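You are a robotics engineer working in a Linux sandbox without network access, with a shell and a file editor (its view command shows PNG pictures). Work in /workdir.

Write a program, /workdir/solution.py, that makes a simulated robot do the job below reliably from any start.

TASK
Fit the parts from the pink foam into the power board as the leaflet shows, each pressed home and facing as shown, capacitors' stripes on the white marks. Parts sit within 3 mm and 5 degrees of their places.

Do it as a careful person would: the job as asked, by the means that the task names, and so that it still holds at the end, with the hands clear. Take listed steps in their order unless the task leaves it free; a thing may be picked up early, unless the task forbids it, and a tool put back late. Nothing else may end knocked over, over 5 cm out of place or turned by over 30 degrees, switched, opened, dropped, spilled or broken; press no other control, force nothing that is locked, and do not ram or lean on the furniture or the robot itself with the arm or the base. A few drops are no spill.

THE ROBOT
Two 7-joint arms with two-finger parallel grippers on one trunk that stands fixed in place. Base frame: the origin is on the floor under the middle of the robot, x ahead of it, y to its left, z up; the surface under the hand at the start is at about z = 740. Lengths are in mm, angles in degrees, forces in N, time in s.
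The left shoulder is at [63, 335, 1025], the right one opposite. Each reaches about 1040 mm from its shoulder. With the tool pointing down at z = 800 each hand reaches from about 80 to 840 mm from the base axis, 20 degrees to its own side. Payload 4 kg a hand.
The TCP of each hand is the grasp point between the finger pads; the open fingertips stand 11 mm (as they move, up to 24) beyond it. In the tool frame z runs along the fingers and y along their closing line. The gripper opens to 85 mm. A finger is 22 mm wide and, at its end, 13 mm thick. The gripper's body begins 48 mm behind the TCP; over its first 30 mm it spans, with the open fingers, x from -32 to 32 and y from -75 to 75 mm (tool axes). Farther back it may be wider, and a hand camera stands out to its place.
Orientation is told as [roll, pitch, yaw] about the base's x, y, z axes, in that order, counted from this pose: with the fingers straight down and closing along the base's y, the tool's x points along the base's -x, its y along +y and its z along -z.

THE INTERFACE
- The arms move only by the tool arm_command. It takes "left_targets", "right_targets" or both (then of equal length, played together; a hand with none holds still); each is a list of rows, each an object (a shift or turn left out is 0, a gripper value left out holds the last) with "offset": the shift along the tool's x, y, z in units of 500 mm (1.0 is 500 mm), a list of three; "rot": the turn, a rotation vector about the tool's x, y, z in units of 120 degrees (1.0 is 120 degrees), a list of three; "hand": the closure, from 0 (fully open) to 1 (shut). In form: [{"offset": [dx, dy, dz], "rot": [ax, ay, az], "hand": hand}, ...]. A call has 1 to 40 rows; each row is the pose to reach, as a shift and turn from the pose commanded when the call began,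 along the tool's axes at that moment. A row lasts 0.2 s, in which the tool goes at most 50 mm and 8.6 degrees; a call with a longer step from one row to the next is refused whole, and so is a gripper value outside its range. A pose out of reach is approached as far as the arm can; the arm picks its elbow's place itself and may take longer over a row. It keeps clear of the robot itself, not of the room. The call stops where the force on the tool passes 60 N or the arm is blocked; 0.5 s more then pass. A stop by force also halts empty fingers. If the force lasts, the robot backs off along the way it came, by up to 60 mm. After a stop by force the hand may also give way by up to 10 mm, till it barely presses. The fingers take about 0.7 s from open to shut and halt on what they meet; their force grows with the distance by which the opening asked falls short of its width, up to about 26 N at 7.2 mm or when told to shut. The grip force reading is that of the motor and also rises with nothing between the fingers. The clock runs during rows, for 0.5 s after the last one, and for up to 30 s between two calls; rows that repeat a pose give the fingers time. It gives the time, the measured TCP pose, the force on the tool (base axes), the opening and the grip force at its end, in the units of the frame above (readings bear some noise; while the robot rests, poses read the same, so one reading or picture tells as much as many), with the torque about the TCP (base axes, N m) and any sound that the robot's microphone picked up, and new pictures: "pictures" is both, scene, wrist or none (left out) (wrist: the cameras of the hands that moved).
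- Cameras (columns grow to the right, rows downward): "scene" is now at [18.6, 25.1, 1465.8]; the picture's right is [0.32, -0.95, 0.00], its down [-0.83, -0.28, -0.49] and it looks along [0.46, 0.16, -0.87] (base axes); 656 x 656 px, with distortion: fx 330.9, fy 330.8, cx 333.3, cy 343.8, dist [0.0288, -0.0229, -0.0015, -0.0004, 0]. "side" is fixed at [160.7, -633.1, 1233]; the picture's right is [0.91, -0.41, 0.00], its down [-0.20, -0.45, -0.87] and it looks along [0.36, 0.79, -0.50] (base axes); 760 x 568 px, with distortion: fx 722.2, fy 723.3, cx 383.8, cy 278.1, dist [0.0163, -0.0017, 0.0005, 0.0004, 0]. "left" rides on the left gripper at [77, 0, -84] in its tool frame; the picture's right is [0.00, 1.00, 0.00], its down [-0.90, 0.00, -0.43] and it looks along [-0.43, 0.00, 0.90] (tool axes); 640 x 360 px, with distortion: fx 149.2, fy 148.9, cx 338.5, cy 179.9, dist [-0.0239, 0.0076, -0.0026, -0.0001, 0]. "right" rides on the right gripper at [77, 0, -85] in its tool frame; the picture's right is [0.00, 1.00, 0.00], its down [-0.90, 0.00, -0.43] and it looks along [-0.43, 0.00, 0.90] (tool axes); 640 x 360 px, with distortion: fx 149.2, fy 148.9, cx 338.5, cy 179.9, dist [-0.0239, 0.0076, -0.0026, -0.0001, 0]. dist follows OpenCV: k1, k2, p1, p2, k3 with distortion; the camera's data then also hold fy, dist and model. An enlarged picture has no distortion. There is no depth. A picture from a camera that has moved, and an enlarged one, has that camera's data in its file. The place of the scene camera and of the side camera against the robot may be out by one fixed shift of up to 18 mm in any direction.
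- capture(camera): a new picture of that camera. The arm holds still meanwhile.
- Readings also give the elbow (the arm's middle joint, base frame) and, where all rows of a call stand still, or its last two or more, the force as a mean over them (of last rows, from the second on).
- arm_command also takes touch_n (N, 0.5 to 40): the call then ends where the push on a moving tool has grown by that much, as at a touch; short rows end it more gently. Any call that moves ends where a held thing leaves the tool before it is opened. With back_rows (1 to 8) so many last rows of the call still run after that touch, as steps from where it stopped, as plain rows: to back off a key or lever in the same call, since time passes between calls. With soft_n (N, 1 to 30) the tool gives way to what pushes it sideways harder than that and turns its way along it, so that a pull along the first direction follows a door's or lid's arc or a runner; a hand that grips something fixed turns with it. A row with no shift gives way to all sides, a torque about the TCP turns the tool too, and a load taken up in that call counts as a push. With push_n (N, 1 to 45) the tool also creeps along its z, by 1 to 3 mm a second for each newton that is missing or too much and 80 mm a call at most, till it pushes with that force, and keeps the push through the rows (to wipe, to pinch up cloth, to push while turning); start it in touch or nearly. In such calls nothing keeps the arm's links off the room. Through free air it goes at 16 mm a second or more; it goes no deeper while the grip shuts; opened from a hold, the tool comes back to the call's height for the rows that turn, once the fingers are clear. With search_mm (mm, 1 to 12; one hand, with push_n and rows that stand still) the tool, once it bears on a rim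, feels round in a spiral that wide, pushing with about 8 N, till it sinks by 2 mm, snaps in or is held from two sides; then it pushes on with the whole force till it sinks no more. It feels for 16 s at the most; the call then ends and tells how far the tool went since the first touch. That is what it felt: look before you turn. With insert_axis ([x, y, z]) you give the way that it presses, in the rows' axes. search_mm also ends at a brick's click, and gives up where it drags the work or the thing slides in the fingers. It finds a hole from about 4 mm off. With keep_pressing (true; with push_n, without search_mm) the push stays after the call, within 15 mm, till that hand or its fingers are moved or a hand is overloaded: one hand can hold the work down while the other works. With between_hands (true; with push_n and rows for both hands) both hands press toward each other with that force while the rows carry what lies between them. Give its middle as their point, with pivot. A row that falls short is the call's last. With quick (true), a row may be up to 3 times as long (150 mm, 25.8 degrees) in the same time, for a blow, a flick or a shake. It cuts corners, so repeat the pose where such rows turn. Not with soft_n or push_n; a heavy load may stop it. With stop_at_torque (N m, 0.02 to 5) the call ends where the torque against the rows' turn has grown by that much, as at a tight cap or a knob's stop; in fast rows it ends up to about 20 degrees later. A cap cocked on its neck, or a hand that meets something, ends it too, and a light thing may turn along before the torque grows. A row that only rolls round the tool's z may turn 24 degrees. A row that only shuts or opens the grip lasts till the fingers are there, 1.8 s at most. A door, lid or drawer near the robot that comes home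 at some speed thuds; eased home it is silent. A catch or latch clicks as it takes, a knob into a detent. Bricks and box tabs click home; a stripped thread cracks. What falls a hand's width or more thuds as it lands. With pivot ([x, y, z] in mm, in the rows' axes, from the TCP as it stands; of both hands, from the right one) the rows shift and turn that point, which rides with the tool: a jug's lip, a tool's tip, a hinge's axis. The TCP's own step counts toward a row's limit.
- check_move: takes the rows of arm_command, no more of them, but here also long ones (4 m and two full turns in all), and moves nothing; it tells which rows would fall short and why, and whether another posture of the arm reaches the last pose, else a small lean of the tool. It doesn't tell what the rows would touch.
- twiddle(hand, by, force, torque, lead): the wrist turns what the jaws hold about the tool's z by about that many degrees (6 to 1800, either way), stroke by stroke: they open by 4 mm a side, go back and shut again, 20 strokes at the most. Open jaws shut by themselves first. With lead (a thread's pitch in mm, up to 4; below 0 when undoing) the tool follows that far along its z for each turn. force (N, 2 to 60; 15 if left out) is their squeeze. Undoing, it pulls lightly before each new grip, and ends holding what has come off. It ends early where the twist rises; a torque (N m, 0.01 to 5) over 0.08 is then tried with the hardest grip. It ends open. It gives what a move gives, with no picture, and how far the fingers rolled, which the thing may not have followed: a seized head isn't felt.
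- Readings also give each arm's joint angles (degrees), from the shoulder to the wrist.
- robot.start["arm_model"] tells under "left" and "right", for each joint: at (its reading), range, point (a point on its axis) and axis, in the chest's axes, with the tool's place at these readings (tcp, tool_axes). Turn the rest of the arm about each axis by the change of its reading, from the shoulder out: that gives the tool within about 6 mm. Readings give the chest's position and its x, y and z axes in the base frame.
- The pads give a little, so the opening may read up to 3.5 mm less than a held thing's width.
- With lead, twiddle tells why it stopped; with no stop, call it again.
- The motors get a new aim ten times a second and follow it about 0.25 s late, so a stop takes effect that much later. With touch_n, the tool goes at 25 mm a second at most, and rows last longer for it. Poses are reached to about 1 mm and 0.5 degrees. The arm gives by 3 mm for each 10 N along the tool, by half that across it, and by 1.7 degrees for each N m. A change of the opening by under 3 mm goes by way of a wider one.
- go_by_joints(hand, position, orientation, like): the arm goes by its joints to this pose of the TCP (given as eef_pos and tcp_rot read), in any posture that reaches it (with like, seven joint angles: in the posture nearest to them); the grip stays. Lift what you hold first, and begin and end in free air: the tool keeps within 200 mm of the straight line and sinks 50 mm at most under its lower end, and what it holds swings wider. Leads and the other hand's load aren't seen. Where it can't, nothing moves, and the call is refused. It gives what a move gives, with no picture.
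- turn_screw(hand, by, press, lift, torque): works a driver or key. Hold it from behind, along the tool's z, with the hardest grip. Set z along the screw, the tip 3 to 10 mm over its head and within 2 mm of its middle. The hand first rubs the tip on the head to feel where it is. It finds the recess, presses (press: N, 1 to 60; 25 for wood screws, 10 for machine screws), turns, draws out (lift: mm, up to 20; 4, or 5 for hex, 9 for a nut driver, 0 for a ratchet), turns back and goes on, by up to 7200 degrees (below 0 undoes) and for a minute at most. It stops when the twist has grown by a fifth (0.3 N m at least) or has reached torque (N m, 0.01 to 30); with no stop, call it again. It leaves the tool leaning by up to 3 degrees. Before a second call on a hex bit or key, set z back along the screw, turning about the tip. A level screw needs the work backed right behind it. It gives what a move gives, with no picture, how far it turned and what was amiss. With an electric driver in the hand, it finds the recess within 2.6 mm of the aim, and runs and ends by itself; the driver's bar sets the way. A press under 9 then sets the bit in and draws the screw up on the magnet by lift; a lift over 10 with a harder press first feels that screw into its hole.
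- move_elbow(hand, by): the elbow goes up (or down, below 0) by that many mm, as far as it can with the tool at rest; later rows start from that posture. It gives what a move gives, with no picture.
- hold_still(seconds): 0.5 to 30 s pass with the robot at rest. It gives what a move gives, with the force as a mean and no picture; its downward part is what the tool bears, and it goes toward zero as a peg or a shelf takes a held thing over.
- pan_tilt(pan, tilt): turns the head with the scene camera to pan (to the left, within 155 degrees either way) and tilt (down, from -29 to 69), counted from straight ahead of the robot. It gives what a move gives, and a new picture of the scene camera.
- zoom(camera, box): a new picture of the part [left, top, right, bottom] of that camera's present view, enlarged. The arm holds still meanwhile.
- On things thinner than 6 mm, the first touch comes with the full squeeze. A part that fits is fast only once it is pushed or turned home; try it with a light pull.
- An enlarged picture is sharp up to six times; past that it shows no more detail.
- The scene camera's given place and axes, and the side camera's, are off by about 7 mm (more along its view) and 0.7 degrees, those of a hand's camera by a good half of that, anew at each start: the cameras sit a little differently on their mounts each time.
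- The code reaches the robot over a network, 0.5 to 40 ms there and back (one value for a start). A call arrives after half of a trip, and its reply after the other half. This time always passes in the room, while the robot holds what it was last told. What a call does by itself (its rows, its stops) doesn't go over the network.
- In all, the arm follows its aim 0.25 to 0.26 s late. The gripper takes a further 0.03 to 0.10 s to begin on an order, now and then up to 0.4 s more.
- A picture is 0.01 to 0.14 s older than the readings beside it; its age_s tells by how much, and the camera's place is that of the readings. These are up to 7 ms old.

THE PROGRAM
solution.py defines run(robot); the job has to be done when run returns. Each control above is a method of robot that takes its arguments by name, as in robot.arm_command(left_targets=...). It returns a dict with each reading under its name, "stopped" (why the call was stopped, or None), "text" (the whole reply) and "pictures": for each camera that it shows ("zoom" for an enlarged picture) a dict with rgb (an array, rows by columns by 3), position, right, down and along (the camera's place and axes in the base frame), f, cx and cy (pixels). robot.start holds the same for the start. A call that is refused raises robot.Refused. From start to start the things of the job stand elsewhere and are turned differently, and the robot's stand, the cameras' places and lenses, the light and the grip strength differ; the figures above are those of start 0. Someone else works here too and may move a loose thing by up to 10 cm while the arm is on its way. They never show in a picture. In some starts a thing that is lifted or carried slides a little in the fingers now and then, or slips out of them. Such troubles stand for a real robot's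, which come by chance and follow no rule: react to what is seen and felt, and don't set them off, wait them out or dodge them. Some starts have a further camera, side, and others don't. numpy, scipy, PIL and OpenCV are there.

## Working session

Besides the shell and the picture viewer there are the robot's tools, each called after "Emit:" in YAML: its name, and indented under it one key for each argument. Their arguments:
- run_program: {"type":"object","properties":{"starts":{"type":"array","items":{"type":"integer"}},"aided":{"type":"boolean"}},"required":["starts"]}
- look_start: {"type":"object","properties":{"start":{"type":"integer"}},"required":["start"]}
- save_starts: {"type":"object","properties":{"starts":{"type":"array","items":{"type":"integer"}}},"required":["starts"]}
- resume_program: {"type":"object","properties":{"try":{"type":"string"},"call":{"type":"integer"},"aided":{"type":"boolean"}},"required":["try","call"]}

Start 0 reads:
clock: 0.0
left_eef_pos: [507.9, 367.8, 1051.6]
left_tcp_rot: [0.0, 0.0, 0.0]
left_ft_force: [1.1, 0.3, -0.7]
left_wrist_torque: [-0.02, -0.02, 0.0]
left_width: 85.1
left_finger_force: 0.0
left_joint angles: [29.2, 24.4, 52.5, 82.8, -19.3, 82.2, -156.6]
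left_elbow: [219.2, 251.2, 1405.2]
right_eef_pos: [376.2, -5.1, 986.0]
right_tcp_rot: [0.0, 0.0, 0.0]
right_ft_force: [-0.7, 0.4, 0.1]
right_wrist_torque: [0.04, 0.01, -0.01]
right_width: 84.9
right_finger_force: 0.0
right_joint angles: [43.2, 22.7, -3.4, 89.3, 1.4, 68.0, 133.1]
right_elbow: [179.8, -223.3, 1412.0]
chest position: [0.0, 0.0, 1024.8]
chest axes: [[1.0, 0.0004, 0.0], [-0.0004, 1.0, 0.0], [0.0, 0.0, 1.0]]
head pan, tilt: [18.6, 60.6]
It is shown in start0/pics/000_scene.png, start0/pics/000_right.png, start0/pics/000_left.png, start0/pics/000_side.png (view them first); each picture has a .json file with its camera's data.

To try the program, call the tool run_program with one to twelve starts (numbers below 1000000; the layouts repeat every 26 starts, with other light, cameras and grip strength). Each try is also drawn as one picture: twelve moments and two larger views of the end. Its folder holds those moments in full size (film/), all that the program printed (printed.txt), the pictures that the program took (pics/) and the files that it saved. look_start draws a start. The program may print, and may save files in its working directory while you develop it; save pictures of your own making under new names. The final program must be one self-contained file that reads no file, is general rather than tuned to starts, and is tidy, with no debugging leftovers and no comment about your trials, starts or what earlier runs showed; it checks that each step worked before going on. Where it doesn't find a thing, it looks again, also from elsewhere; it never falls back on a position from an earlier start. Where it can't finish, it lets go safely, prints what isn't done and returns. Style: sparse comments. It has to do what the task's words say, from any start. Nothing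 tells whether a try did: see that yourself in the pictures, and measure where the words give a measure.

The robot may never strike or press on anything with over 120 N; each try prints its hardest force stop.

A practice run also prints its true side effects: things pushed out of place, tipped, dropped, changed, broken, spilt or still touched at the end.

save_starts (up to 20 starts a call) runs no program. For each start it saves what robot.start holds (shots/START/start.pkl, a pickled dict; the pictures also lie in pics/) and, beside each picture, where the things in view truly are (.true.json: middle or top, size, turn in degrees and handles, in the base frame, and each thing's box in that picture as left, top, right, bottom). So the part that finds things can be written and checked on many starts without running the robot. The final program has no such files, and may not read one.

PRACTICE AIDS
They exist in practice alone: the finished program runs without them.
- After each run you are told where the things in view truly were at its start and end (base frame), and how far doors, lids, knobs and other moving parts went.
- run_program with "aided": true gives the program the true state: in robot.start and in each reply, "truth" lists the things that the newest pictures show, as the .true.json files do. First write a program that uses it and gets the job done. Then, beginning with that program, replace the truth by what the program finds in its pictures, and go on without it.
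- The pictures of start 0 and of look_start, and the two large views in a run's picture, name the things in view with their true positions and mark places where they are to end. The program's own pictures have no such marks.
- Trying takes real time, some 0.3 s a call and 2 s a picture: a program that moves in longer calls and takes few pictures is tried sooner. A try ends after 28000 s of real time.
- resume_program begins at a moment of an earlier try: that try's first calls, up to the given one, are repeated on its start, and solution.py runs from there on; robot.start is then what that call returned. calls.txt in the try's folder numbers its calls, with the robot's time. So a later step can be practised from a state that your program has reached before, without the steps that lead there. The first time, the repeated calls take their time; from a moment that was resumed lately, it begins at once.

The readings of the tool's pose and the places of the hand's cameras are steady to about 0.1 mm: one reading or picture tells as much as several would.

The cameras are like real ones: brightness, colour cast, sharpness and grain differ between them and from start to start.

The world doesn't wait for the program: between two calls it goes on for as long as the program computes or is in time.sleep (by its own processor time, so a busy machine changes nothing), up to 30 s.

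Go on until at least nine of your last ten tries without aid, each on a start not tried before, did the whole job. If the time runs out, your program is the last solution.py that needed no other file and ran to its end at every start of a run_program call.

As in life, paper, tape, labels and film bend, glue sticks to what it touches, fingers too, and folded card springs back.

```bash
cd /workdir; ls -laR . | head -60; nproc; free -g; python3 -c "import cv2, numpy, scipy; print(cv2.__version__, numpy.__version__, scipy.__version__)"
```

```text
.:
total 16
drwxr-xr-x  4 agent agent 4096 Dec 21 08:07 .
drwxr-xr-x 22 root  root  4096 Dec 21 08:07 ..
drwxr-xr-x  2 agent agent 4096 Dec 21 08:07 pics
drwxr-xr-x  3 agent agent 4096 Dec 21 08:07 start0

./pics:
total 8
drwxr-xr-x 2 agent agent 4096 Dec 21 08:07 .
drwxr-xr-x 4 agent agent 4096 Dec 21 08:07 ..

./start0:
total 12
drwxr-xr-x 3 agent agent 4096 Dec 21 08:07 .
drwxr-xr-x 4 agent agent 4096 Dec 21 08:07 ..
drwxr-xr-x 2 agent agent 4096 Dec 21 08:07 pics

./start0/pics:
total 1808
drwxr-xr-x 2 agent agent   4096 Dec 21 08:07 .
drwxr-xr-x 3 agent agent   4096 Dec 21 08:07 ..
-rw-r--r-- 1 agent agent    269 Jan  1  1970 000_left.json
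-rw-r--r-- 1 agent agent 332636 Jan  1  1970 000_left.png
-rw-r--r-- 1 agent agent    273 Jan  1  1970 000_right.json
-rw-r--r-- 1 agent agent 330394 Jan  1  1970 000_right.png
-rw-r--r-- 1 agent agent    274 Jan  1  1970 000_scene.json
-rw-r--r-- 1 agent agent 554791 Jan  1  1970 000_scene.png
-rw-r--r-- 1 agent agent    274 Jan  1  1970 000_side.json
-rw-r--r-- 1 agent agent 598544 Jan  1  1970 000_side.png
2
               total        used        free      shared  buff/cache   available
Mem:               3           0           3           0           0           3
Swap:              0           0           0
4.12.0 2.3.5 1.16.1
```

View /workdir/start0/pics/000_scene.png

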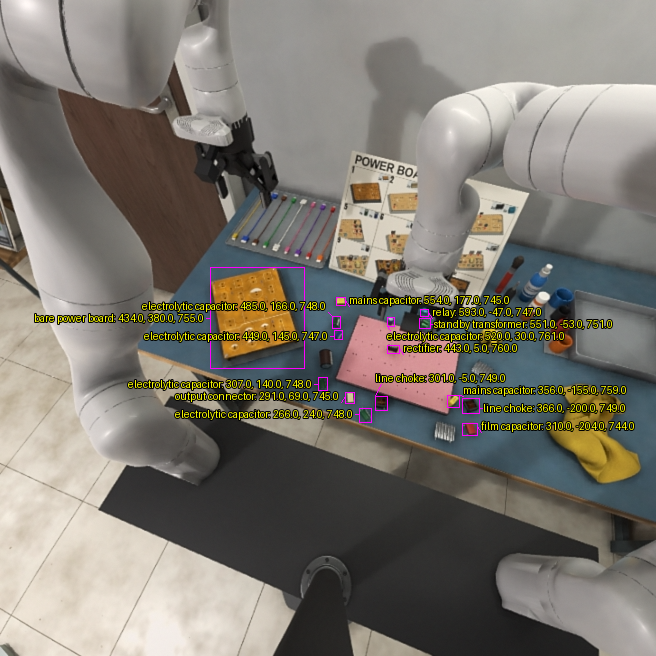

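View /workdir/start0/pics/000_right.png

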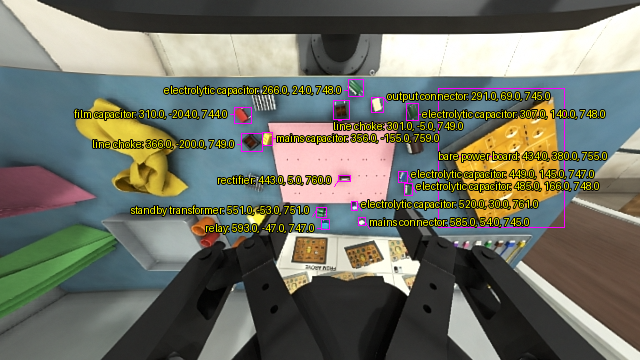

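View /workdir/start0/pics/000_left.png

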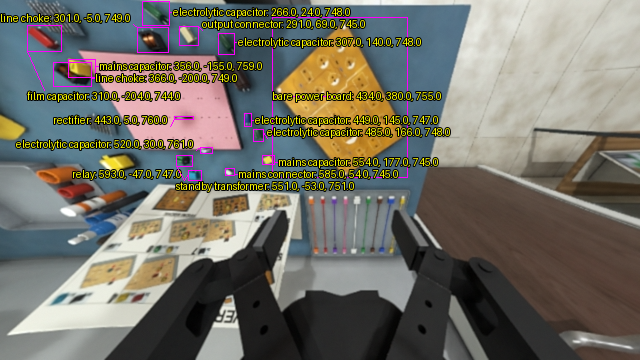

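View /workdir/start0/pics/000_side.png

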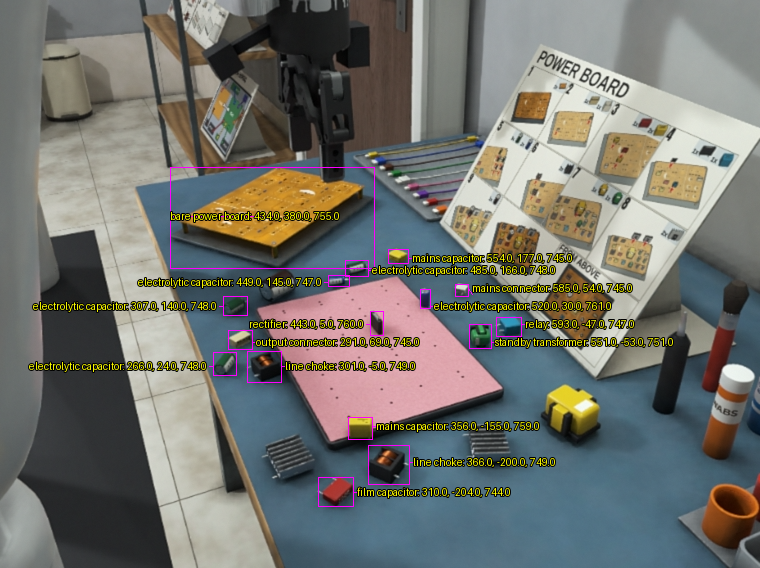

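Emit:
save_starts:
  starts: [0,1,2,3,4,5,6,7,8,9,10,11,12]

```text
shots/0: start.pkl, pics/000_scene.true.json, pics/000_right.true.json, pics/000_left.true.json, pics/000_side.true.json
shots/1: start.pkl, pics/000_scene.true.json, pics/000_right.true.json, pics/000_left.true.json, pics/000_side.true.json
shots/2: start.pkl, pics/000_scene.true.json, pics/000_right.true.json, pics/000_left.true.json, pics/000_side.true.json
shots/3: start.pkl, pics/000_scene.true.json, pics/000_right.true.json, pics/000_left.true.json, pics/000_side.true.json
shots/4: start.pkl, pics/000_scene.true.json, pics/000_right.true.json, pics/000_left.true.json, pics/000_side.true.json
shots/5: start.pkl, pics/000_scene.true.json, pics/000_right.true.json, pics/000_left.true.json, pics/000_side.true.json
shots/6: start.pkl, pics/000_scene.true.json, pics/000_right.true.json, pics/000_left.true.json, pics/000_side.true.json
shots/7: start.pkl, pics/000_scene.true.json, pics/000_right.true.json, pics/000_left.true.json, pics/000_side.true.json
shots/8: start.pkl, pics/000_scene.true.json, pics/000_right.true.json, pics/000_left.true.json, pics/000_side.true.json
shots/9: start.pkl, pics/000_scene.true.json, pics/000_right.true.json, pics/000_left.true.json, pics/000_side.true.json
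shots/10: start.pkl, pics/000_scene.true.json, pics/000_right.true.json, pics/000_left.true.json, pics/000_side.true.json
shots/11: start.pkl, pics/000_scene.true.json, pics/000_right.true.json, pics/000_left.true.json, pics/000_side.true.json
shots/12: start.pkl, pics/000_scene.true.json, pics/000_right.true.json, pics/000_left.true.json, pics/000_side.true.json
```

```bash
cd /workdir; cat start0/pics/*.json; ls -R . | head -80
```

```text
{"position": [431.1, 367.6, 1136.5], "right": [0.0006, 1.0, 0.0], "down": [0.902, -0.0006, 0.4317], "along": [0.4317, -0.0002, -0.902], "f": 149.2, "cx": 338.5, "cy": 179.9, "fy": 148.9, "dist": [-0.0239, 0.0076, -0.0026, -0.0001, 0], "model": "radial", "age_s": 0.041}{"position": [300.0, -4.9, 1070.7], "right": [0.0012, 1.0, 0.0003], "down": [0.9023, -0.0012, 0.4312], "along": [0.4312, -0.0002, -0.9023], "f": 149.2, "cx": 338.5, "cy": 179.9, "fy": 148.9, "dist": [-0.0239, 0.0076, -0.0026, -0.0001, 0], "model": "radial", "age_s": 0.046}{"position": [18.6, 25.1, 1465.8], "right": [0.3195, -0.9476, 0.0], "down": [-0.8259, -0.2785, -0.4903], "along": [0.4646, 0.1567, -0.8716], "f": 330.9, "cx": 333.3, "cy": 343.8, "fy": 330.8, "dist": [0.0288, -0.0229, -0.0015, -0.0004, 0], "model": "radial", "age_s": 0.019}{"position": [160.7, -633.1, 1233.0], "right": [0.9114, -0.4114, 0.0], "down": [-0.2045, -0.4529, -0.8678], "along": [0.357, 0.7909, -0.4969], "f": 722.2, "cx": 383.8, "cy": 278.1, "fy": 723.3, "dist": [0.0163, -0.0017, 0.0005, 0.0004, 0], "model": "radial", "age_s": 0.014}.:
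pics
shots
start0

./pics:

./shots:
0
1
10
11
12
2
3
4
5
6
7
8
9

./shots/0:
pics
start.pkl

./shots/0/pics:
000_left.json
000_left.png
000_left.true.json
000_right.json
000_right.png
000_right.true.json
000_scene.json
000_scene.png
000_scene.true.json
000_side.json
000_side.png
000_side.true.json

./shots/1:
pics
start.pkl

./shots/1/pics:
000_left.json
000_left.png
000_left.true.json
000_right.json
000_right.png
000_right.true.json
000_scene.json
000_scene.png
000_scene.true.json
000_side.json
000_side.png
000_side.true.json

./shots/10:
pics
start.pkl

./shots/10/pics:
000_left.json
000_left.png
000_left.true.json
000_right.json
000_right.png
000_right.true.json
000_scene.json
000_scene.png
000_scene.true.json
000_side.json
000_side.png
000_side.true.json

./shots/11:
pics
start.pkl
```

```bash
cd /workdir; cat shots/0/pics/000_scene.true.json; echo; python3 -c "
import pickle
s=pickle.load(open('shots/0/start.pkl','rb'))
for k,v in s.items():
    if k=='pictures':
        for c,p in v.items(): print(c,{a:(b.shape if hasattr(b,'shape') and a=='rgb' else b) for a,b in p.items()})
    else: print(k,v)
"
```

```text
{"time_s": 0.0, "things": [{"name": "bare power board", "centre": [434.0, 380.0, 755.0], "size": [274.0, 204.0, 30.0], "yaw": -143.0, "tilt": 0, "foot_top_z": [740.0, 770.0], "box": [210, 267, 304, 368]}, {"name": "mains connector", "centre": [585.0, 54.0, 745.0], "size": [14.0, 10.0, 19.0], "yaw": -49.0, "tilt": 90, "foot_top_z": [740.0, 750.0]}, {"name": "output connector", "centre": [291.0, 69.0, 745.0], "size": [22.0, 10.0, 19.0], "yaw": -157.0, "tilt": 90, "foot_top_z": [740.0, 750.0], "box": [345, 392, 354, 403]}, {"name": "mains capacitor", "centre": [356.0, -155.0, 759.0], "size": [22.0, 11.0, 24.0], "yaw": -28.0, "tilt": 3, "foot_top_z": [747.0, 772.0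], "box": [447, 395, 459, 407]}, {"name": "mains capacitor", "centre": [554.0, 177.0, 745.0], "size": [22.0, 11.0, 24.0], "yaw": -67.0, "tilt": 90, "foot_top_z": [740.0, 751.0], "box": [336, 297, 345, 305]}, {"name": "film capacitor", "centre": [310.0, -204.0, 744.0], "size": [24.0, 9.0, 23.0], "yaw": 28.0, "tilt": 90, "foot_top_z": [740.0, 749.0], "box": [462, 423, 477, 435]}, {"name": "relay", "centre": [593.0, -47.0, 747.0], "size": [20.0, 15.0, 26.0], "yaw": -101.0, "tilt": 90, "foot_top_z": [740.0, 755.0], "box": [420, 309, 428, 316]}, {"name": "rectifier", "centre": [443.0, 5.0, 760.0], "size": [26.0, 6.0, 26.0], "yaw": -90.0, "tilt": 0, "foot_top_z": [747.0, 773.0], "box": [387, 345, 399, 353]}, {"name": "electrolytic capacitor", "centre": [520.0, 30.0, 761.0], "size": [13.0, 13.0, 27.0], "yaw": -90.0, "tilt": 0, "foot_top_z": [747.0, 774.0], "box": [387, 317, 394, 326]}, {"name": "electrolytic capacitor", "centre": [449.0, 145.0, 747.0], "size": [13.0, 13.0, 27.0], "yaw": 79.0, "tilt": 90, "foot_top_z": [738.0, 755.0], "box": [334, 330, 342, 339]}, {"name": "electrolytic capacitor", "centre": [266.0, 24.0, 748.0], "size": [16.0, 16.0, 31.0], "yaw": 142.0, "tilt": 90, "foot_top_z": [738.0, 758.0], "box": [359, 408, 371, 422]}, {"name": "electrolytic capacitor", "centre": [307.0, 140.0, 748.0], "size": [16.0, 16.0, 31.0], "yaw": 120.0, "tilt": 90, "foot_top_z": [738.0, 758.0], "box": [318, 377, 327, 390]}, {"name": "electrolytic capacitor", "centre": [485.0, 166.0, 748.0], "size": [16.0, 16.0, 31.0], "yaw": 96.0, "tilt": 90, "foot_top_z": [738.0, 759.0], "box": [332, 316, 340, 328]}, {"name": "line choke", "centre": [301.0, -5.0, 749.0], "size": [26.0, 18.0, 31.0], "yaw": -80.0, "tilt": 90, "foot_top_z": [740.0, 758.0], "box": [375, 396, 387, 410]}, {"name": "line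 choke", "centre": [366.0, -200.0, 749.0], "size": [26.0, 18.0, 31.0], "yaw": 36.0, "tilt": 90, "foot_top_z": [740.0, 758.0], "box": [462, 398, 479, 413]}, {"name": "standby transformer", "centre": [551.0, -53.0, 751.0], "size": [23.0, 22.0, 26.0], "yaw": 56.0, "tilt": 90, "foot_top_z": [740.0, 763.0], "box": [419, 318, 430, 328]}]}
stopped None
text clock: 0.0
left_eef_pos: [507.9, 367.8, 1051.6]
left_tcp_rot: [0.0, 0.0, 0.0]
left_ft_force: [1.1, 0.3, -0.7]
left_wrist_torque: [-0.02, -0.02, 0.0]
left_width: 85.1
left_finger_force: 0.0
left_joint angles: [29.2, 24.4, 52.5, 82.8, -19.3, 82.2, -156.6]
left_elbow: [219.2, 251.2, 1405.2]
right_eef_pos: [376.2, -5.1, 986.0]
right_tcp_rot: [0.0, 0.0, 0.0]
right_ft_force: [-0.7, 0.4, 0.1]
right_wrist_torque: [0.04, 0.01, -0.01]
right_width: 84.9
right_finger_force: 0.0
right_joint angles: [43.2, 22.7, -3.4, 89.3, 1.4, 68.0, 133.1]
right_elbow: [179.8, -223.3, 1412.0]
chest position: [0.0, 0.0, 1024.8]
chest axes: [[1.0, 0.0004, 0.0], [-0.0004, 1.0, 0.0], [0.0, 0.0, 1.0]]
head pan, tilt: [18.6, 60.6]
clock 0.0
left_eef_pos [507.9, 367.8, 1051.6]
left_tcp_rot [0.0, 0.0, 0.0]
left_ft_force [1.1, 0.3, -0.7]
left_wrist_torque [-0.02, -0.02, 0.0]
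left_width 85.1
left_finger_force 0.0
left_joint angles [29.2, 24.4, 52.5, 82.8, -19.3, 82.2, -156.6]
left_elbow [219.2, 251.2, 1405.2]
right_eef_pos [376.2, -5.1, 986.0]
right_tcp_rot [0.0, 0.0, 0.0]
right_ft_force [-0.7, 0.4, 0.1]
right_wrist_torque [0.04, 0.01, -0.01]
right_width 84.9
right_finger_force 0.0
right_joint angles [43.2, 22.7, -3.4, 89.3, 1.4, 68.0, 133.1]
right_elbow [179.8, -223.3, 1412.0]
chest position [0.0, 0.0, 1024.8]
chest axes [[1.0, 0.0004, 0.0], [-0.0004, 1.0, 0.0], [0.0, 0.0, 1.0]]
head pan, tilt [18.6, 60.6]
scene {'position': array([  18.6,   25.1, 1465.8]), 'right': array([ 0.3195, -0.9476,  0.    ]), 'down': array([-0.8259, -0.2785, -0.4903]), 'along': array([ 0.4646,  0.1567, -0.8716]), 'f': 330.9, 'cx': 333.3, 'cy': 343.8, 'fy': 330.8, 'dist': array([ 0.0288, -0.0229, -0.0015, -0.0004,  0.    ]), 'model': 'radial', 'age_s': 0.019, 'rgb': (656, 656, 3)}
right {'position': array([ 300. ,   -4.9, 1070.7]), 'right': array([1.2e-03, 1.0e+00, 3.0e-04]), 'down': array([ 0.9023, -0.0012,  0.4312]), 'along': array([ 4.312e-01, -2.000e-04, -9.023e-01]), 'f': 149.2, 'cx': 338.5, 'cy': 179.9, 'fy': 148.9, 'dist': array([-0.0239,  0.0076, -0.0026, -0.0001,  0.    ]), 'model': 'radial', 'age_s': 0.046, 'rgb': (360, 640, 3)}
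left {'position': array([ 431.1,  367.6, 1136.5]), 'right': array([6.e-04, 1.e+00, 0.e+00]), 'down': array([ 9.020e-01, -6.000e-04,  4.317e-01]), 'along': array([ 4.317e-01, -2.000e-04, -9.020e-01]), 'f': 149.2, 'cx': 338.5, 'cy': 179.9, 'fy': 148.9, 'dist': array([-0.0239,  0.0076, -0.0026, -0.0001,  0.    ]), 'model': 'radial', 'age_s': 0.041, 'rgb': (360, 640, 3)}
side {'position': array([ 160.7, -633.1, 1233. ]), 'right': array([ 0.9114, -0.4114,  0.    ]), 'down': array([-0.2045, -0.4529, -0.8678]), 'along': array([ 0.357 ,  0.7909, -0.4969]), 'f': 722.2, 'cx': 383.8, 'cy': 278.1, 'fy': 723.3, 'dist': array([ 0.0163, -0.0017,  0.0005,  0.0004,  0.    ]), 'model': 'radial', 'age_s': 0.014, 'rgb': (568, 760, 3)}
arm_model {'left': {'at': [29.18, 24.43, 52.49, 82.79, -19.34, 82.2, -156.61], 'range': [[-175.0, 175.0], [-126.0, 126.0], [-175.0, 175.0], [2.0, 145.0], [-175.0, 175.0], [-117.0, 117.0], [-175.0, 175.0]], 'point': [[60.0, 330.0, -128.4], [62.6, 334.7, 0.0], [141.7, 297.8, 191.6], [219.8, 249.8, 381.0], [411.4, 326.2, 350.7], [507.8, 367.7, 336.3], [507.9, 367.6, 168.9]], 'axis': [[0.0, 0.0, -1.0], [0.4876, 0.8731, 0.0], [0.361, -0.2016, 0.9105], [-0.3337, 0.8838, 0.328], [0.9092, 0.3936, -0.1354], [-0.3973, 0.9177, -0.0001], [0.0003, 0.0, -1.0]], 'slides': [False, False, False, False, False, False, False], 'tcp': [508.0, 367.6, 26.8], 'tool_axes': [[-1.0, -0.0003, -0.0003], [-0.0003, 1.0, 0.0], [0.0003, 0.0, -1.0]]}, 'right': {'at': [43.25, 22.73, -3.38, 89.31, 1.41, 67.99, 133.13], 'range': [[-175.0, 175.0], [-126.0, 126.0], [-175.0, 175.0], [2.0, 145.0], [-175.0, 175.0], [-117.0, 117.0], [-175.0, 175.0]], 'point': [[60.0, -330.0, -128.4], [63.7, -333.9, 0.0], [127.3, -282.9, 194.0], [181.9, -222.8, 388.2], [309.3, -77.3, 310.3], [376.3, -5.4, 270.6], [376.2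, -5.3, 103.2]], 'axis': [[0.0, 0.0, 1.0], [-0.6852, 0.7284, 0.0], [-0.2814, -0.2647, -0.9223], [-0.7236, 0.6898, 0.0228], [-0.6335, -0.677, 0.3746], [-0.7302, 0.6833, 0.0], [-0.0001, -0.0001, 1.0]], 'slides': [False, False, False, False, False, False, False], 'tcp': [376.2, -5.3, -38.9], 'tool_axes': [[-1.0, -0.0005, -0.0001], [-0.0005, 1.0, 0.0001], [0.0001, 0.0001, -1.0]]}}
```

Emit:
save_starts:
  starts: [13,14,15,16,17,18,19,20,21,22,23,24,25]

```text
shots/13: start.pkl, pics/000_scene.true.json, pics/000_right.true.json, pics/000_left.true.json, pics/000_side.true.json
shots/14: start.pkl, pics/000_scene.true.json, pics/000_right.true.json, pics/000_left.true.json, pics/000_side.true.json
shots/15: start.pkl, pics/000_scene.true.json, pics/000_right.true.json, pics/000_left.true.json, pics/000_side.true.json
shots/16: start.pkl, pics/000_scene.true.json, pics/000_right.true.json, pics/000_left.true.json, pics/000_side.true.json
shots/17: start.pkl, pics/000_scene.true.json, pics/000_right.true.json, pics/000_left.true.json, pics/000_side.true.json
shots/18: start.pkl, pics/000_scene.true.json, pics/000_right.true.json, pics/000_left.true.json, pics/000_side.true.json
shots/19: start.pkl, pics/000_scene.true.json, pics/000_right.true.json, pics/000_left.true.json, pics/000_side.true.json
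shots/20: start.pkl, pics/000_scene.true.json, pics/000_right.true.json, pics/000_left.true.json, pics/000_side.true.json
shots/21: start.pkl, pics/000_scene.true.json, pics/000_right.true.json, pics/000_left.true.json, pics/000_side.true.json
shots/22: start.pkl, pics/000_scene.true.json, pics/000_right.true.json, pics/000_left.true.json, pics/000_side.true.json
shots/23: start.pkl, pics/000_scene.true.json, pics/000_right.true.json, pics/000_left.true.json, pics/000_side.true.json
shots/24: start.pkl, pics/000_scene.true.json, pics/000_right.true.json, pics/000_left.true.json, pics/000_side.true.json
shots/25: start.pkl, pics/000_scene.true.json, pics/000_right.true.json, pics/000_left.true.json, pics/000_side.true.json
```

Emit:
look_start:
  start: 1

```text
clock: 0.0
left_eef_pos: [526.3, 135.5, 997.7]
left_tcp_rot: [0.0, 0.0, 0.0]
left_ft_force: [-0.5, 0.6, -0.5]
left_wrist_torque: [-0.03, 0.01, 0.01]
left_width: 85.1
left_finger_force: 0.1
left_joint angles: [5.6, 32.0, -29.2, 76.3, 15.4, 75.6, 145.2]
left_elbow: [277.2, 315.6, 1382.9]
right_eef_pos: [503.7, -373.4, 1000.9]
right_tcp_rot: [0.0, 0.0, 0.1]
right_ft_force: [0.0, 0.3, -0.3]
right_wrist_torque: [-0.02, -0.02, 0.05]
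right_width: 84.9
right_finger_force: 0.1
right_joint angles: [39.3, 36.3, 76.7, 90.7, -35.7, 81.5, -139.6]
right_elbow: [265.7, -177.2, 1359.0]
chest position: [0.0, -0.1, 1024.8]
chest axes: [[1.0, 0.0004, 0.0], [-0.0004, 1.0, 0.0], [0.0, 0.0, 1.0]]
head pan, tilt: [-3.2, 65.2]
pictures: runs/003_start1/pics/000_scene.png, runs/003_start1/pics/000_right.png, runs/003_start1/pics/000_left.png, runs/003_start1/pics/000_side.png
```

View /workdir/runs/003_start1/pics/000_scene.png

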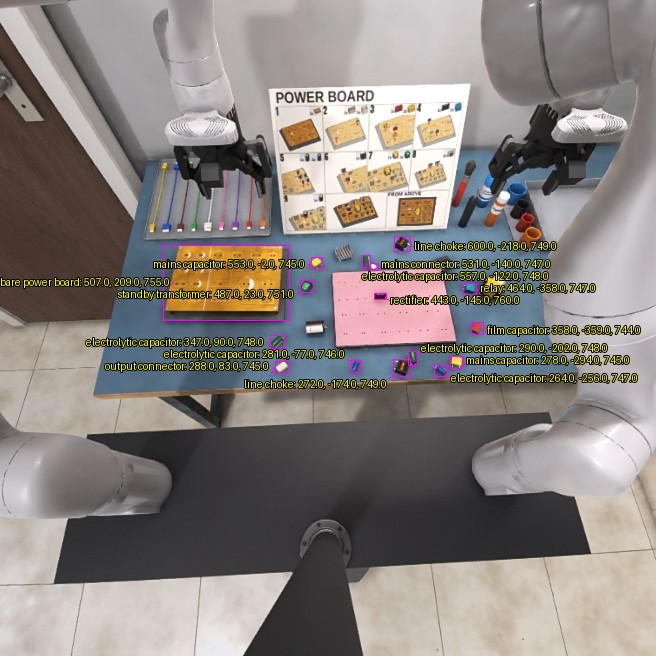

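```bash
cd /workdir; cat > tr.py <<'E'
import json,glob,sys,pickle
for s in range(26):
    seen={}
    cams=[]
    for f in glob.glob(f'shots/{s}/pics/*.true.json'):
        cams.append(f.split('_')[-1].split('.')[0])
        for t in json.load(open(f))['things']:
            seen[(t['name'],tuple(t['centre']))]=t
    st=pickle.load(open(f'shots/{s}/start.pkl','rb'))
    print('==',s,len(seen),st['left_eef_pos'],st['right_eef_pos'],st['chest position'])
    if s<int(sys.argv[1]):
      for t in seen.values():
        print('  ',t['name'],t['centre'],t['size'],t['yaw'],t['tilt'],t['foot_top_z'], {k:v for k,v in t.items() if k not in('name','centre','size','yaw','tilt','foot_top_z','box')})
E
python3 tr.py 4
```

```text
== 0 16 [507.9, 367.8, 1051.6] [376.2, -5.1, 986.0] [0.0, 0.0, 1024.8]
   bare power board [434.0, 380.0, 755.0] [274.0, 204.0, 30.0] -143.0 0 [740.0, 770.0] {}
   mains connector [585.0, 54.0, 745.0] [14.0, 10.0, 19.0] -49.0 90 [740.0, 750.0] {}
   output connector [291.0, 69.0, 745.0] [22.0, 10.0, 19.0] -157.0 90 [740.0, 750.0] {}
   mains capacitor [356.0, -155.0, 759.0] [22.0, 11.0, 24.0] -28.0 3 [747.0, 772.0] {}
   mains capacitor [554.0, 177.0, 745.0] [22.0, 11.0, 24.0] -67.0 90 [740.0, 751.0] {}
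   film capacitor [310.0, -204.0, 744.0] [24.0, 9.0, 23.0] 28.0 90 [740.0, 749.0] {}
   relay [593.0, -47.0, 747.0] [20.0, 15.0, 26.0] -101.0 90 [740.0, 755.0] {}
   rectifier [443.0, 5.0, 760.0] [26.0, 6.0, 26.0] -90.0 0 [747.0, 773.0] {}
   electrolytic capacitor [520.0, 30.0, 761.0] [13.0, 13.0, 27.0] -90.0 0 [747.0, 774.0] {}
   electrolytic capacitor [449.0, 145.0, 747.0] [13.0, 13.0, 27.0] 79.0 90 [738.0, 755.0] {}
   electrolytic capacitor [266.0, 24.0, 748.0] [16.0, 16.0, 31.0] 142.0 90 [738.0, 758.0] {}
   electrolytic capacitor [307.0, 140.0, 748.0] [16.0, 16.0, 31.0] 120.0 90 [738.0, 758.0] {}
   electrolytic capacitor [485.0, 166.0, 748.0] [16.0, 16.0, 31.0] 96.0 90 [738.0, 759.0] {}
   line choke [301.0, -5.0, 749.0] [26.0, 18.0, 31.0] -80.0 90 [740.0, 758.0] {}
   line choke [366.0, -200.0, 749.0] [26.0, 18.0, 31.0] 36.0 90 [740.0, 758.0] {}
   standby transformer [551.0, -53.0, 751.0] [23.0, 22.0, 26.0] 56.0 90 [740.0, 763.0] {}
== 1 16 [526.3, 135.5, 997.7] [503.7, -373.4, 1000.9] [0.0, -0.1, 1024.8]
   bare power board [507.0, 209.0, 755.0] [274.0, 204.0, 30.0] 87.0 0 [740.0, 770.0] {}
   mains connector [531.0, -140.0, 747.0] [14.0, 10.0, 19.0] -141.0 90 [740.0, 754.0] {}
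   output connector [288.0, 83.0, 745.0] [22.0, 10.0, 19.0] 129.0 90 [740.0, 750.0] {}
   mains capacitor [553.0, -2.0, 745.0] [22.0, 11.0, 24.0] 128.0 90 [740.0, 751.0] {}
   mains capacitor [278.0, -294.0, 745.0] [22.0, 11.0, 24.0] 75.0 90 [740.0, 751.0] {}
   film capacitor [358.0, -359.0, 744.0] [24.0, 9.0, 23.0] 148.0 90 [740.0, 749.0] {}
   relay [464.0, -358.0, 747.0] [20.0, 15.0, 26.0] 160.0 90 [740.0, 755.0] {}
   rectifier [443.0, -145.0, 760.0] [26.0, 6.0, 26.0] -90.0 0 [747.0, 773.0] {}
   electrolytic capacitor [264.0, -256.0, 747.0] [13.0, 13.0, 27.0] 136.0 90 [738.0, 755.0] {}
   electrolytic capacitor [281.0, -77.0, 746.0] [13.0, 13.0, 27.0] 62.0 90 [739.0, 754.0] {}
   electrolytic capacitor [557.0, -122.0, 748.0] [16.0, 16.0, 31.0] 92.0 90 [739.0, 757.0] {}
   electrolytic capacitor [290.0, -202.0, 748.0] [16.0, 16.0, 31.0] -89.0 90 [739.0, 757.0] {}
   electrolytic capacitor [347.0, 90.0, 748.0] [16.0, 16.0, 31.0] 46.0 90 [739.0, 757.0] {}
   line choke [600.0, -218.0, 749.0] [26.0, 18.0, 31.0] -38.0 90 [740.0, 758.0] {}
   line choke [272.0, -174.0, 749.0] [26.0, 18.0, 31.0] 154.0 90 [740.0, 758.0] {}
   standby transformer [487.0, 23.0, 751.0] [23.0, 22.0, 26.0] 56.0 90 [740.0, 762.0] {}
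== 2 16 [443.8, 119.7, 1087.9] [479.6, -256.0, 1072.8] [-0.0, -0.1, 1024.9]
   bare power board [459.0, 258.0, 755.0] [274.0, 204.0, 30.0] 74.0 0 [740.0, 770.0] {}
   mains connector [318.0, -354.0, 745.0] [14.0, 10.0, 19.0] 167.0 90 [740.0, 750.0] {}
   output connector [568.0, 47.0, 745.0] [22.0, 10.0, 19.0] -165.0 90 [740.0, 750.0] {}
   mains capacitor [327.0, 52.0, 745.0] [22.0, 11.0, 24.0] 38.0 90 [740.0, 751.0] {}
   mains capacitor [343.0, -288.0, 745.0] [22.0, 11.0, 24.0] -170.0 90 [740.0, 751.0] {}
   film capacitor [601.0, -12.0, 744.0] [24.0, 9.0, 23.0] -12.0 90 [740.0, 749.0] {}
   relay [300.0, -156.0, 747.0] [20.0, 15.0, 26.0] -134.0 90 [740.0, 755.0] {}
   rectifier [443.0, -95.0, 760.0] [26.0, 6.0, 26.0] -90.0 0 [747.0, 773.0] {}
   electrolytic capacitor [562.0, 13.0, 747.0] [13.0, 13.0, 27.0] 114.0 90 [740.0, 754.0] {}
   electrolytic capacitor [474.0, -310.0, 747.0] [13.0, 13.0, 27.0] -170.0 90 [738.0, 755.0] {}
   electrolytic capacitor [491.0, -60.0, 764.0] [16.0, 16.0, 31.0] -65.0 0 [748.0, 779.0] {}
   electrolytic capacitor [587.0, -288.0, 748.0] [16.0, 16.0, 31.0] -123.0 90 [739.0, 757.0] {}
   electrolytic capacitor [266.0, -212.0, 748.0] [16.0, 16.0, 31.0] 125.0 90 [740.0, 756.0] {}
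   line choke [549.0, -184.0, 749.0] [26.0, 18.0, 31.0] 91.0 90 [740.0, 758.0] {}
   line choke [302.0, -22.0, 749.0] [26.0, 18.0, 31.0] -72.0 90 [740.0, 758.0] {}
   standby transformer [297.0, -243.0, 751.0] [23.0, 22.0, 26.0] -59.0 90 [740.0, 762.0] {}
== 3 16 [495.8, 222.8, 990.2] [509.4, -189.3, 1017.8] [-0.0, -0.0, 1024.7]
   bare power board [423.0, 320.0, 755.0] [274.0, 204.0, 30.0] -173.0 0 [740.0, 770.0] {}
   mains connector [299.0, -2.0, 745.0] [14.0, 10.0, 19.0] -57.0 90 [740.0, 750.0] {}
   output connector [327.0, 84.0, 745.0] [22.0, 10.0, 19.0] 47.0 90 [740.0, 750.0] {}
   mains capacitor [284.0, -136.0, 745.0] [22.0, 11.0, 24.0] 123.0 90 [740.0, 751.0] {}
   mains capacitor [477.0, -206.0, 760.0] [22.0, 11.0, 24.0] -28.0 4 [747.0, 772.0] {}
   film capacitor [586.0, -79.0, 744.0] [24.0, 9.0, 23.0] 99.0 90 [740.0, 749.0] {}
   relay [337.0, 140.0, 747.0] [20.0, 15.0, 26.0] -6.0 90 [740.0, 755.0] {}
   rectifier [443.0, -45.0, 760.0] [26.0, 6.0, 26.0] -90.0 0 [747.0, 773.0] {}
   electrolytic capacitor [547.0, 20.0, 746.0] [13.0, 13.0, 27.0] 39.0 90 [737.0, 756.0] {}
   electrolytic capacitor [289.0, 127.0, 746.0] [13.0, 13.0, 27.0] 31.0 90 [739.0, 754.0] {}
   electrolytic capacitor [291.0, 52.0, 748.0] [16.0, 16.0, 31.0] -74.0 90 [740.0, 756.0] {}
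   electrolytic capacitor [289.0, -99.0, 748.0] [16.0, 16.0, 31.0] -155.0 90 [739.0, 757.0] {}
   electrolytic capacitor [321.0, -309.0, 748.0] [16.0, 16.0, 31.0] -139.0 90 [738.0, 758.0] {}
   line choke [621.0, 66.0, 749.0] [26.0, 18.0, 31.0] -87.0 90 [740.0, 758.0] {}
   line choke [567.0, -51.0, 749.0] [26.0, 18.0, 31.0] -118.0 90 [740.0, 758.0] {}
   standby transformer [411.0, 99.0, 751.0] [23.0, 22.0, 26.0] -92.0 90 [740.0, 762.0] {}
== 4 16 [492.4, 229.3, 1007.5] [433.1, -155.3, 1049.8] [0.0, 0.0, 1024.8]
== 5 16 [500.5, 212.2, 1016.5] [479.2, -256.4, 1032.7] [0.1, 0.0, 1024.7]
== 6 16 [426.3, 172.5, 1058.8] [523.9, -143.5, 1011.9] [0.0, 0.2, 1024.6]
== 7 16 [478.0, 258.7, 1086.2] [513.6, -177.2, 1044.9] [0.0, -0.1, 1025.0]
== 8 16 [510.8, 185.6, 1041.7] [427.1, -170.9, 1093.1] [-0.2, 0.0, 1024.8]
== 9 16 [489.2, 237.0, 1020.7] [486.5, -242.8, 1001.0] [0.1, 0.0, 1024.7]
== 10 16 [452.3, 83.6, 1059.8] [533.2, -373.2, 1024.3] [0.0, 0.3, 1024.8]
== 11 16 [482.3, 250.3, 995.2] [491.7, -231.7, 990.3] [0.2, -0.0, 1024.9]
== 12 16 [499.2, 214.2, 1055.4] [442.5, -125.0, 1044.3] [0.2, 0.1, 1024.8]
== 13 16 [485.3, 397.0, 1062.0] [446.9, -108.8, 1056.5] [0.0, 0.2, 1024.7]
== 14 16 [522.4, 149.4, 993.1] [422.6, -182.0, 1088.4] [0.2, 0.1, 1024.8]
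== 15 16 [489.1, 236.5, 994.2] [445.5, -113.8, 1047.6] [0.1, 0.0, 1024.7]
== 16 16 [495.7, 222.6, 986.7] [479.4, -256.5, 1047.3] [-0.1, -0.1, 1024.8]
== 17 16 [485.4, 317.6, 1035.1] [513.5, -178.2, 1025.7] [0.0, -0.0, 1024.8]
== 18 16 [482.0, 250.9, 1054.4] [495.1, -223.6, 996.0] [-0.0, -0.0, 1024.7]
== 19 16 [490.8, 300.0, 1068.7] [528.3, -127.2, 1022.7] [0.1, -0.0, 1024.7]
== 20 16 [506.4, 196.9, 989.0] [518.6, -162.5, 1013.6] [-0.0, -0.1, 1024.8]
== 21 16 [510.0, 187.6, 990.0] [481.3, -252.6, 1019.9] [0.1, -0.0, 1024.8]
== 22 16 [433.2, 154.2, 1093.6] [495.2, -224.5, 1017.1] [0.1, -0.0, 1024.7]
== 23 16 [446.3, 110.2, 1080.5] [500.0, -285.3, 1030.7] [-0.0, 0.0, 1024.8]
== 24 16 [375.6, 17.7, 995.4] [519.4, -417.1, 1003.6] [-0.0, 0.1, 1024.7]
== 25 16 [515.1, 173.2, 1007.1] [499.0, -215.4, 989.7] [0.0, -0.1, 1024.8]
```

```bash
cd /workdir; cat > tr2.py <<'E'
import json,glob,sys,pickle,os
for s in range(26):
    seen={}
    for f in glob.glob(f'shots/{s}/pics/*.true.json'):
        for t in json.load(open(f))['things']:
            seen[(t['name'],tuple(t['centre']))]=t
    T=list(seen.values())
    b=T[0]
    print(s,'side' if os.path.exists(f'shots/{s}/pics/000_side.png') else '    ',b['centre'],b['yaw'],[ (t['name'][:10],t['centre'],t['yaw'],t['tilt']) for t in T[1:] if t['tilt']<80 or t['tilt']>100])
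E
python3 tr2.py
python3 - <<'E'
import cv2,numpy as np
for k in range(2):
    ims=[cv2.imread(f'/workdir/shots/{s}/pics/000_side.png') for s in range(k*6,k*6+6)]
    ims=[i if i is not None else np.zeros((568,760,3),np.uint8) for i in ims]
    ims=[cv2.resize(i,(760,568)) for i in ims]
    cv2.imwrite(f'/workdir/pics/side{k}.png',np.vstack([np.hstack(ims[i*2:i*2+2]) for i in range(3)]))
E
cat > solution.py <<'E'
import numpy as np
def run(robot):
    r=robot.start
    robot.zoom(camera='scene',box=[265,80,475,240])
    robot.zoom(camera='scene',box=[265,80,375,170])
    robot.zoom(camera='scene',box=[365,80,475,170])
    robot.zoom(camera='scene',box=[265,150,375,240])
    robot.zoom(camera='scene',box=[365,150,475,240])
    r=robot.zoom(camera='scene',box=[160,230,300,330])
    print({k:v for k,v in r['pictures']['zoom'].items() if k!='rgb'}, r['pictures']['zoom']['rgb'].shape)
    print(r['text'])
    print(r.get('truth'))
    robot.zoom(camera='scene',box=[290,230,520,390])
E
```

```text
0 side [434.0, 380.0, 755.0] -143.0 [('mains capa', [356.0, -155.0, 759.0], -28.0, 3), ('rectifier', [443.0, 5.0, 760.0], -90.0, 0), ('electrolyt', [520.0, 30.0, 761.0], -90.0, 0)]
1 side [507.0, 209.0, 755.0] 87.0 [('rectifier', [443.0, -145.0, 760.0], -90.0, 0)]
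2 side [459.0, 258.0, 755.0] 74.0 [('rectifier', [443.0, -95.0, 760.0], -90.0, 0), ('electrolyt', [491.0, -60.0, 764.0], -65.0, 0)]
3 side [423.0, 320.0, 755.0] -173.0 [('mains capa', [477.0, -206.0, 760.0], -28.0, 4), ('rectifier', [443.0, -45.0, 760.0], -90.0, 0)]
4 side [459.0, 293.0, 755.0] 95.0 [('rectifier', [493.0, -95.0, 760.0], -90.0, 0), ('electrolyt', [387.0, 14.0, 763.0], -29.0, 0)]
5 side [455.0, 186.0, 755.0] -84.0 [('rectifier', [443.0, -145.0, 760.0], -90.0, 0), ('standby tr', [386.0, -308.0, 760.0], 72.0, 1)]
6 side [373.0, 259.0, 755.0] -88.0 [('rectifier', [393.0, -45.0, 760.0], -90.0, 0)]
7 side [409.0, 297.0, 755.0] -174.0 [('mains capa', [353.0, -45.0, 759.0], -90.0, 0), ('rectifier', [393.0, -45.0, 760.0], -90.0, 0)]
8 side [400.0, 240.0, 755.0] -16.0 [('rectifier', [393.0, -95.0, 760.0], -90.0, 0), ('electrolyt', [347.0, -261.0, 754.0], -40.0, 2)]
9 side [661.0, 229.0, 755.0] -72.0 [('rectifier', [643.0, -145.0, 760.0], -90.0, 0), ('line choke', [727.0, -204.0, 763.0], -162.0, 2), ('standby tr', [525.0, 35.0, 751.0], -68.0, 29)]
10 side [348.0, 244.0, 755.0] 0.0 [('mains capa', [269.0, -36.0, 759.0], 152.0, 7), ('relay', [353.0, -82.0, 760.0], 78.0, 0), ('rectifier', [393.0, -95.0, 760.0], -90.0, 0), ('electrolyt', [353.0, -129.0, 764.0], 115.0, 0)]
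11 side [353.0, 250.0, 755.0] -107.0 [('mains conn', [353.0, -244.0, 757.0], -114.0, 0), ('rectifier', [393.0, -95.0, 760.0], -90.0, 0), ('line choke', [346.0, 17.0, 764.0], 152.0, 7)]
12 side [486.0, 295.0, 755.0] 161.0 [('relay', [573.0, -223.0, 760.0], 118.0, 1), ('rectifier', [493.0, -95.0, 760.0], -90.0, 0)]
13 side [420.0, 337.0, 755.0] -90.0 [('output con', [527.0, -99.0, 756.0], 28.0, 8), ('rectifier', [443.0, 5.0, 760.0], -90.0, 0)]
14 side [493.0, 188.0, 755.0] -1.0 [('mains conn', [453.0, -16.0, 757.0], 114.0, 0), ('rectifier', [493.0, -45.0, 760.0], -90.0, 0)]
15 side [532.0, 276.0, 755.0] -178.0 [('rectifier', [493.0, 5.0, 760.0], -90.0, 0), ('line choke', [475.0, -172.0, 753.0], 3.0, 59), ('standby tr', [449.0, 118.0, 759.0], 108.0, 6)]
16 side [562.0, 257.0, 755.0] -113.0 [('rectifier', [593.0, -95.0, 760.0], -90.0, 0)]
17 side [417.0, 298.0, 755.0] -90.0 [('mains capa', [403.0, 37.0, 759.0], -81.0, 0), ('rectifier', [443.0, -45.0, 760.0], -90.0, 0)]
18 side [423.0, 250.0, 755.0] -90.0 [('rectifier', [443.0, -45.0, 760.0], -90.0, 0)]
19 side [565.0, 333.0, 755.0] 102.0 [('rectifier', [543.0, -45.0, 760.0], -90.0, 0)]
20 side [414.0, 175.0, 755.0] -88.0 [('mains capa', [402.0, -24.0, 749.0], 166.0, 109), ('rectifier', [444.0, -145.0, 760.0], -89.0, 0), ('standby tr', [526.0, -73.0, 760.0], 152.0, 4)]
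21 side [440.0, 300.0, 755.0] -96.0 [('rectifier', [393.0, -95.0, 760.0], -90.0, 0), ('electrolyt', [454.0, -265.0, 752.0], -6.0, 40), ('line choke', [308.0, -257.0, 762.0], 118.0, 2)]
22 side [487.0, 248.0, 755.0] 66.0 [('mains capa', [324.0, -97.0, 752.0], -7.0, 180), ('rectifier', [494.0, -95.0, 760.0], -90.0, 0)]
23 side [504.0, 301.0, 755.0] 98.0 [('rectifier', [493.0, -95.0, 760.0], -90.0, 0)]
24 side [407.0, 124.0, 755.0] -88.0 [('film capac', [313.0, -353.0, 749.0], -102.0, 114), ('rectifier', [443.0, -195.0, 760.0], -90.0, 0), ('line choke', [355.0, -259.0, 762.0], 83.0, 0)]
25 side [465.0, 327.0, 755.0] 110.0 [('rectifier', [443.0, -45.0, 760.0], -90.0, 0)]
```

Emit:
run_program:
  starts: [1]
  aided: true

```text
start 1: the program ran to its end; ended at 0 s after 7 calls; force stops 0; side effects: none; picture: runs/004_start1/film.png
truly, at the start (base frame, mm): bare power board middle [507.0, 209.0, 755.0], turned 87.0 degrees; mains connector middle [531.0, -140.0, 747.0], turned -141.0 degrees; output connector middle [288.0, 83.0, 745.0], turned 129.0 degrees; mains capacitor middle [553.0, -2.0, 745.0], turned 128.0 degrees; mains capacitor middle [278.0, -294.0, 745.0], turned 75.0 degrees; film capacitor middle [358.0, -359.0, 744.0], turned 148.0 degrees; relay middle [464.0, -358.0, 747.0], turned 160.0 degrees; rectifier middle [443.0, -145.0, 760.0], turned -90.0 degrees; electrolytic capacitor middle [264.0, -256.0, 747.0], turned 136.0 degrees; electrolytic capacitor middle [281.0, -77.0, 746.0], turned 62.0 degrees; electrolytic capacitor middle [557.0, -122.0, 748.0], turned 92.0 degrees; electrolytic capacitor middle [290.0, -202.0, 748.0], turned -89.0 degrees; electrolytic capacitor middle [347.0, 90.0, 748.0], turned 46.0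 degrees; line choke middle [600.0, -218.0, 749.0], turned -38.0 degrees; line choke middle [272.0, -174.0, 749.0], turned 154.0 degrees; standby transformer middle [487.0, 23.0, 751.0], turned 56.0 degrees
truly, at the end (base frame, mm): bare power board middle [507.0, 209.0, 755.0], turned 87.0 degrees; mains connector middle [531.0, -140.0, 747.0], turned -141.0 degrees; output connector middle [288.0, 83.0, 745.0], turned 129.0 degrees; mains capacitor middle [553.0, -2.0, 745.0], turned 128.0 degrees; mains capacitor middle [278.0, -294.0, 745.0], turned 75.0 degrees; film capacitor middle [358.0, -359.0, 744.0], turned 148.0 degrees; relay middle [464.0, -358.0, 747.0], turned 160.0 degrees; rectifier middle [443.0, -145.0, 760.0], turned -90.0 degrees; electrolytic capacitor middle [264.0, -256.0, 747.0], turned 136.0 degrees; electrolytic capacitor middle [281.0, -77.0, 746.0], turned 62.0 degrees; electrolytic capacitor middle [557.0, -122.0, 748.0], turned 92.0 degrees; electrolytic capacitor middle [290.0, -202.0, 748.0], turned -89.0 degrees; electrolytic capacitor middle [347.0, 90.0, 748.0], turned 46.0 degrees; line choke middle [600.0, -218.0, 749.0], turned -38.0 degrees; line choke middle [272.0, -174.0, 749.0], turned 154.0 degrees; standby transformer middle [487.0, 23.0, 751.0], turned 56.0 degrees
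array([ 0.4185, -0.0232, -0.9079]), 'f': 1679.6, 'cx': 812.3, 'cy': 627.4, 'age_s': 0.11} (656, 656, 3)
4.72 times; it has an f, cx and cy of its own
[{'name': 'bare power board', 'centre': [507.0, 209.0, 755.0], 'size': [274.0, 204.0, 30.0], 'yaw': 87.0, 'tilt': 0, 'foot_top_z': [740.0, 770.0]}, {'name': 'mains connector', 'centre': [531.0, -140.0, 747.0], 'size': [14.0, 10.0, 19.0], 'yaw': -141.0, 'tilt': 90, 'foot_top_z': [740.0, 754.0]}, {'name': 'output connector', 'centre': [288.0, 83.0, 745.0], 'size': [22.0, 10.0, 19.0], 'yaw': 129.0, 'tilt': 90, 'foot_top_z': [740.0, 750.0]}, {'name': 'mains capacitor', 'centre': [553.0, -2.0, 745.0], 'size': [22.0, 11.0, 24.0], 'yaw': 128.0, 'tilt': 90, 'foot_top_z': [740.0, 751.0]}, {'name': 'mains capacitor', 'centre': [278.0, -294.0, 745.0], 'size': [22.0, 11.0, 24.0], 'yaw': 75.0, 'tilt': 90, 'foot_top_z': [740.0, 751.0]}, {'name': 'film capacitor', 'centre': [358.0, -359.0, 744.0], 'size': [24.0, 9.0, 23.0], 'yaw': 148.0, 'tilt': 90, 'foot_top_z': [740.0, 749.0]}, {'name': 'relay', 'centre': [464.0, -358.0, 747.0], 'size': [20.0, 15.0, 26.0], 'yaw': 160.0, 'tilt': 90, 'foot_top_z': [740.0, 755.0]}, {'name': 'rectifier', 'centre': [443.0, -145.0, 760.0], 'size': [26.0, 6.0, 26.0], 'yaw': -90.0, 'tilt': 0, 'foot_top_z': [747.0, 773.0]}, {'name': 'electrolytic capacitor', 'centre': [264.0, -256.0, 747.0], 'size': [13.0, 13.0, 27.0], 'yaw': 136.0, 'tilt': 90, 'foot_top_z': [738.0, 755.0]}, {'name': 'electrolytic capacitor', 'centre': [281.0, -77.0, 746.0], 'size': [13.0, 13.0, 27.0], 'yaw': 62.0, 'tilt': 90, 'foot_top_z': [739.0, 754.0]}, {'name': 'electrolytic capacitor', 'centre': [557.0, -122.0, 748.0], 'size': [16.0, 16.0, 31.0], 'yaw': 92.0, 'tilt': 90, 'foot_top_z': [739.0, 757.0]}, {'name': 'electrolytic capacitor', 'centre':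 [290.0, -202.0, 748.0], 'size': [16.0, 16.0, 31.0], 'yaw': -89.0, 'tilt': 90, 'foot_top_z': [739.0, 757.0]}, {'name': 'electrolytic capacitor', 'centre': [347.0, 90.0, 748.0], 'size': [16.0, 16.0, 31.0], 'yaw': 46.0, 'tilt': 90, 'foot_top_z': [739.0, 757.0]}, {'name': 'line choke', 'centre': [600.0, -218.0, 749.0], 'size': [26.0, 18.0, 31.0], 'yaw': -38.0, 'tilt': 90, 'foot_top_z': [740.0, 758.0]}, {'name': 'line choke', 'centre': [272.0, -174.0, 749.0], 'size': [26.0, 18.0, 31.0], 'yaw': 154.0, 'tilt': 90, 'foot_top_z': [740.0, 758.0]}, {'name': 'standby transformer', 'centre': [487.0, 23.0, 751.0], 'size': [23.0, 22.0, 26.0], 'yaw': 56.0, 'tilt': 90, 'foot_top_z': [740.0, 762.0]}]
```

```bash
cd /workdir; ls runs/004_start1 runs/004_start1/pics; cat runs/004_start1/calls.txt
```

```text
runs/004_start1:
calls.txt
film
film.png
pics
printed.txt
solution.py

runs/004_start1/pics:
000_left.json
000_left.png
000_right.json
000_right.png
000_scene.json
000_scene.png
000_side.json
000_side.png
001_zoom.json
001_zoom.png
002_zoom.json
002_zoom.png
003_zoom.json
003_zoom.png
004_zoom.json
004_zoom.png
005_zoom.json
005_zoom.png
006_zoom.json
006_zoom.png
007_zoom.json
007_zoom.png
1 0.1 s zoom
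2 0.1 s zoom
3 0.2 s zoom
4 0.2 s zoom
5 0.2 s zoom
6 0.3 s zoom
7 0.3 s zoom
```

View /workdir/runs/004_start1/film.png

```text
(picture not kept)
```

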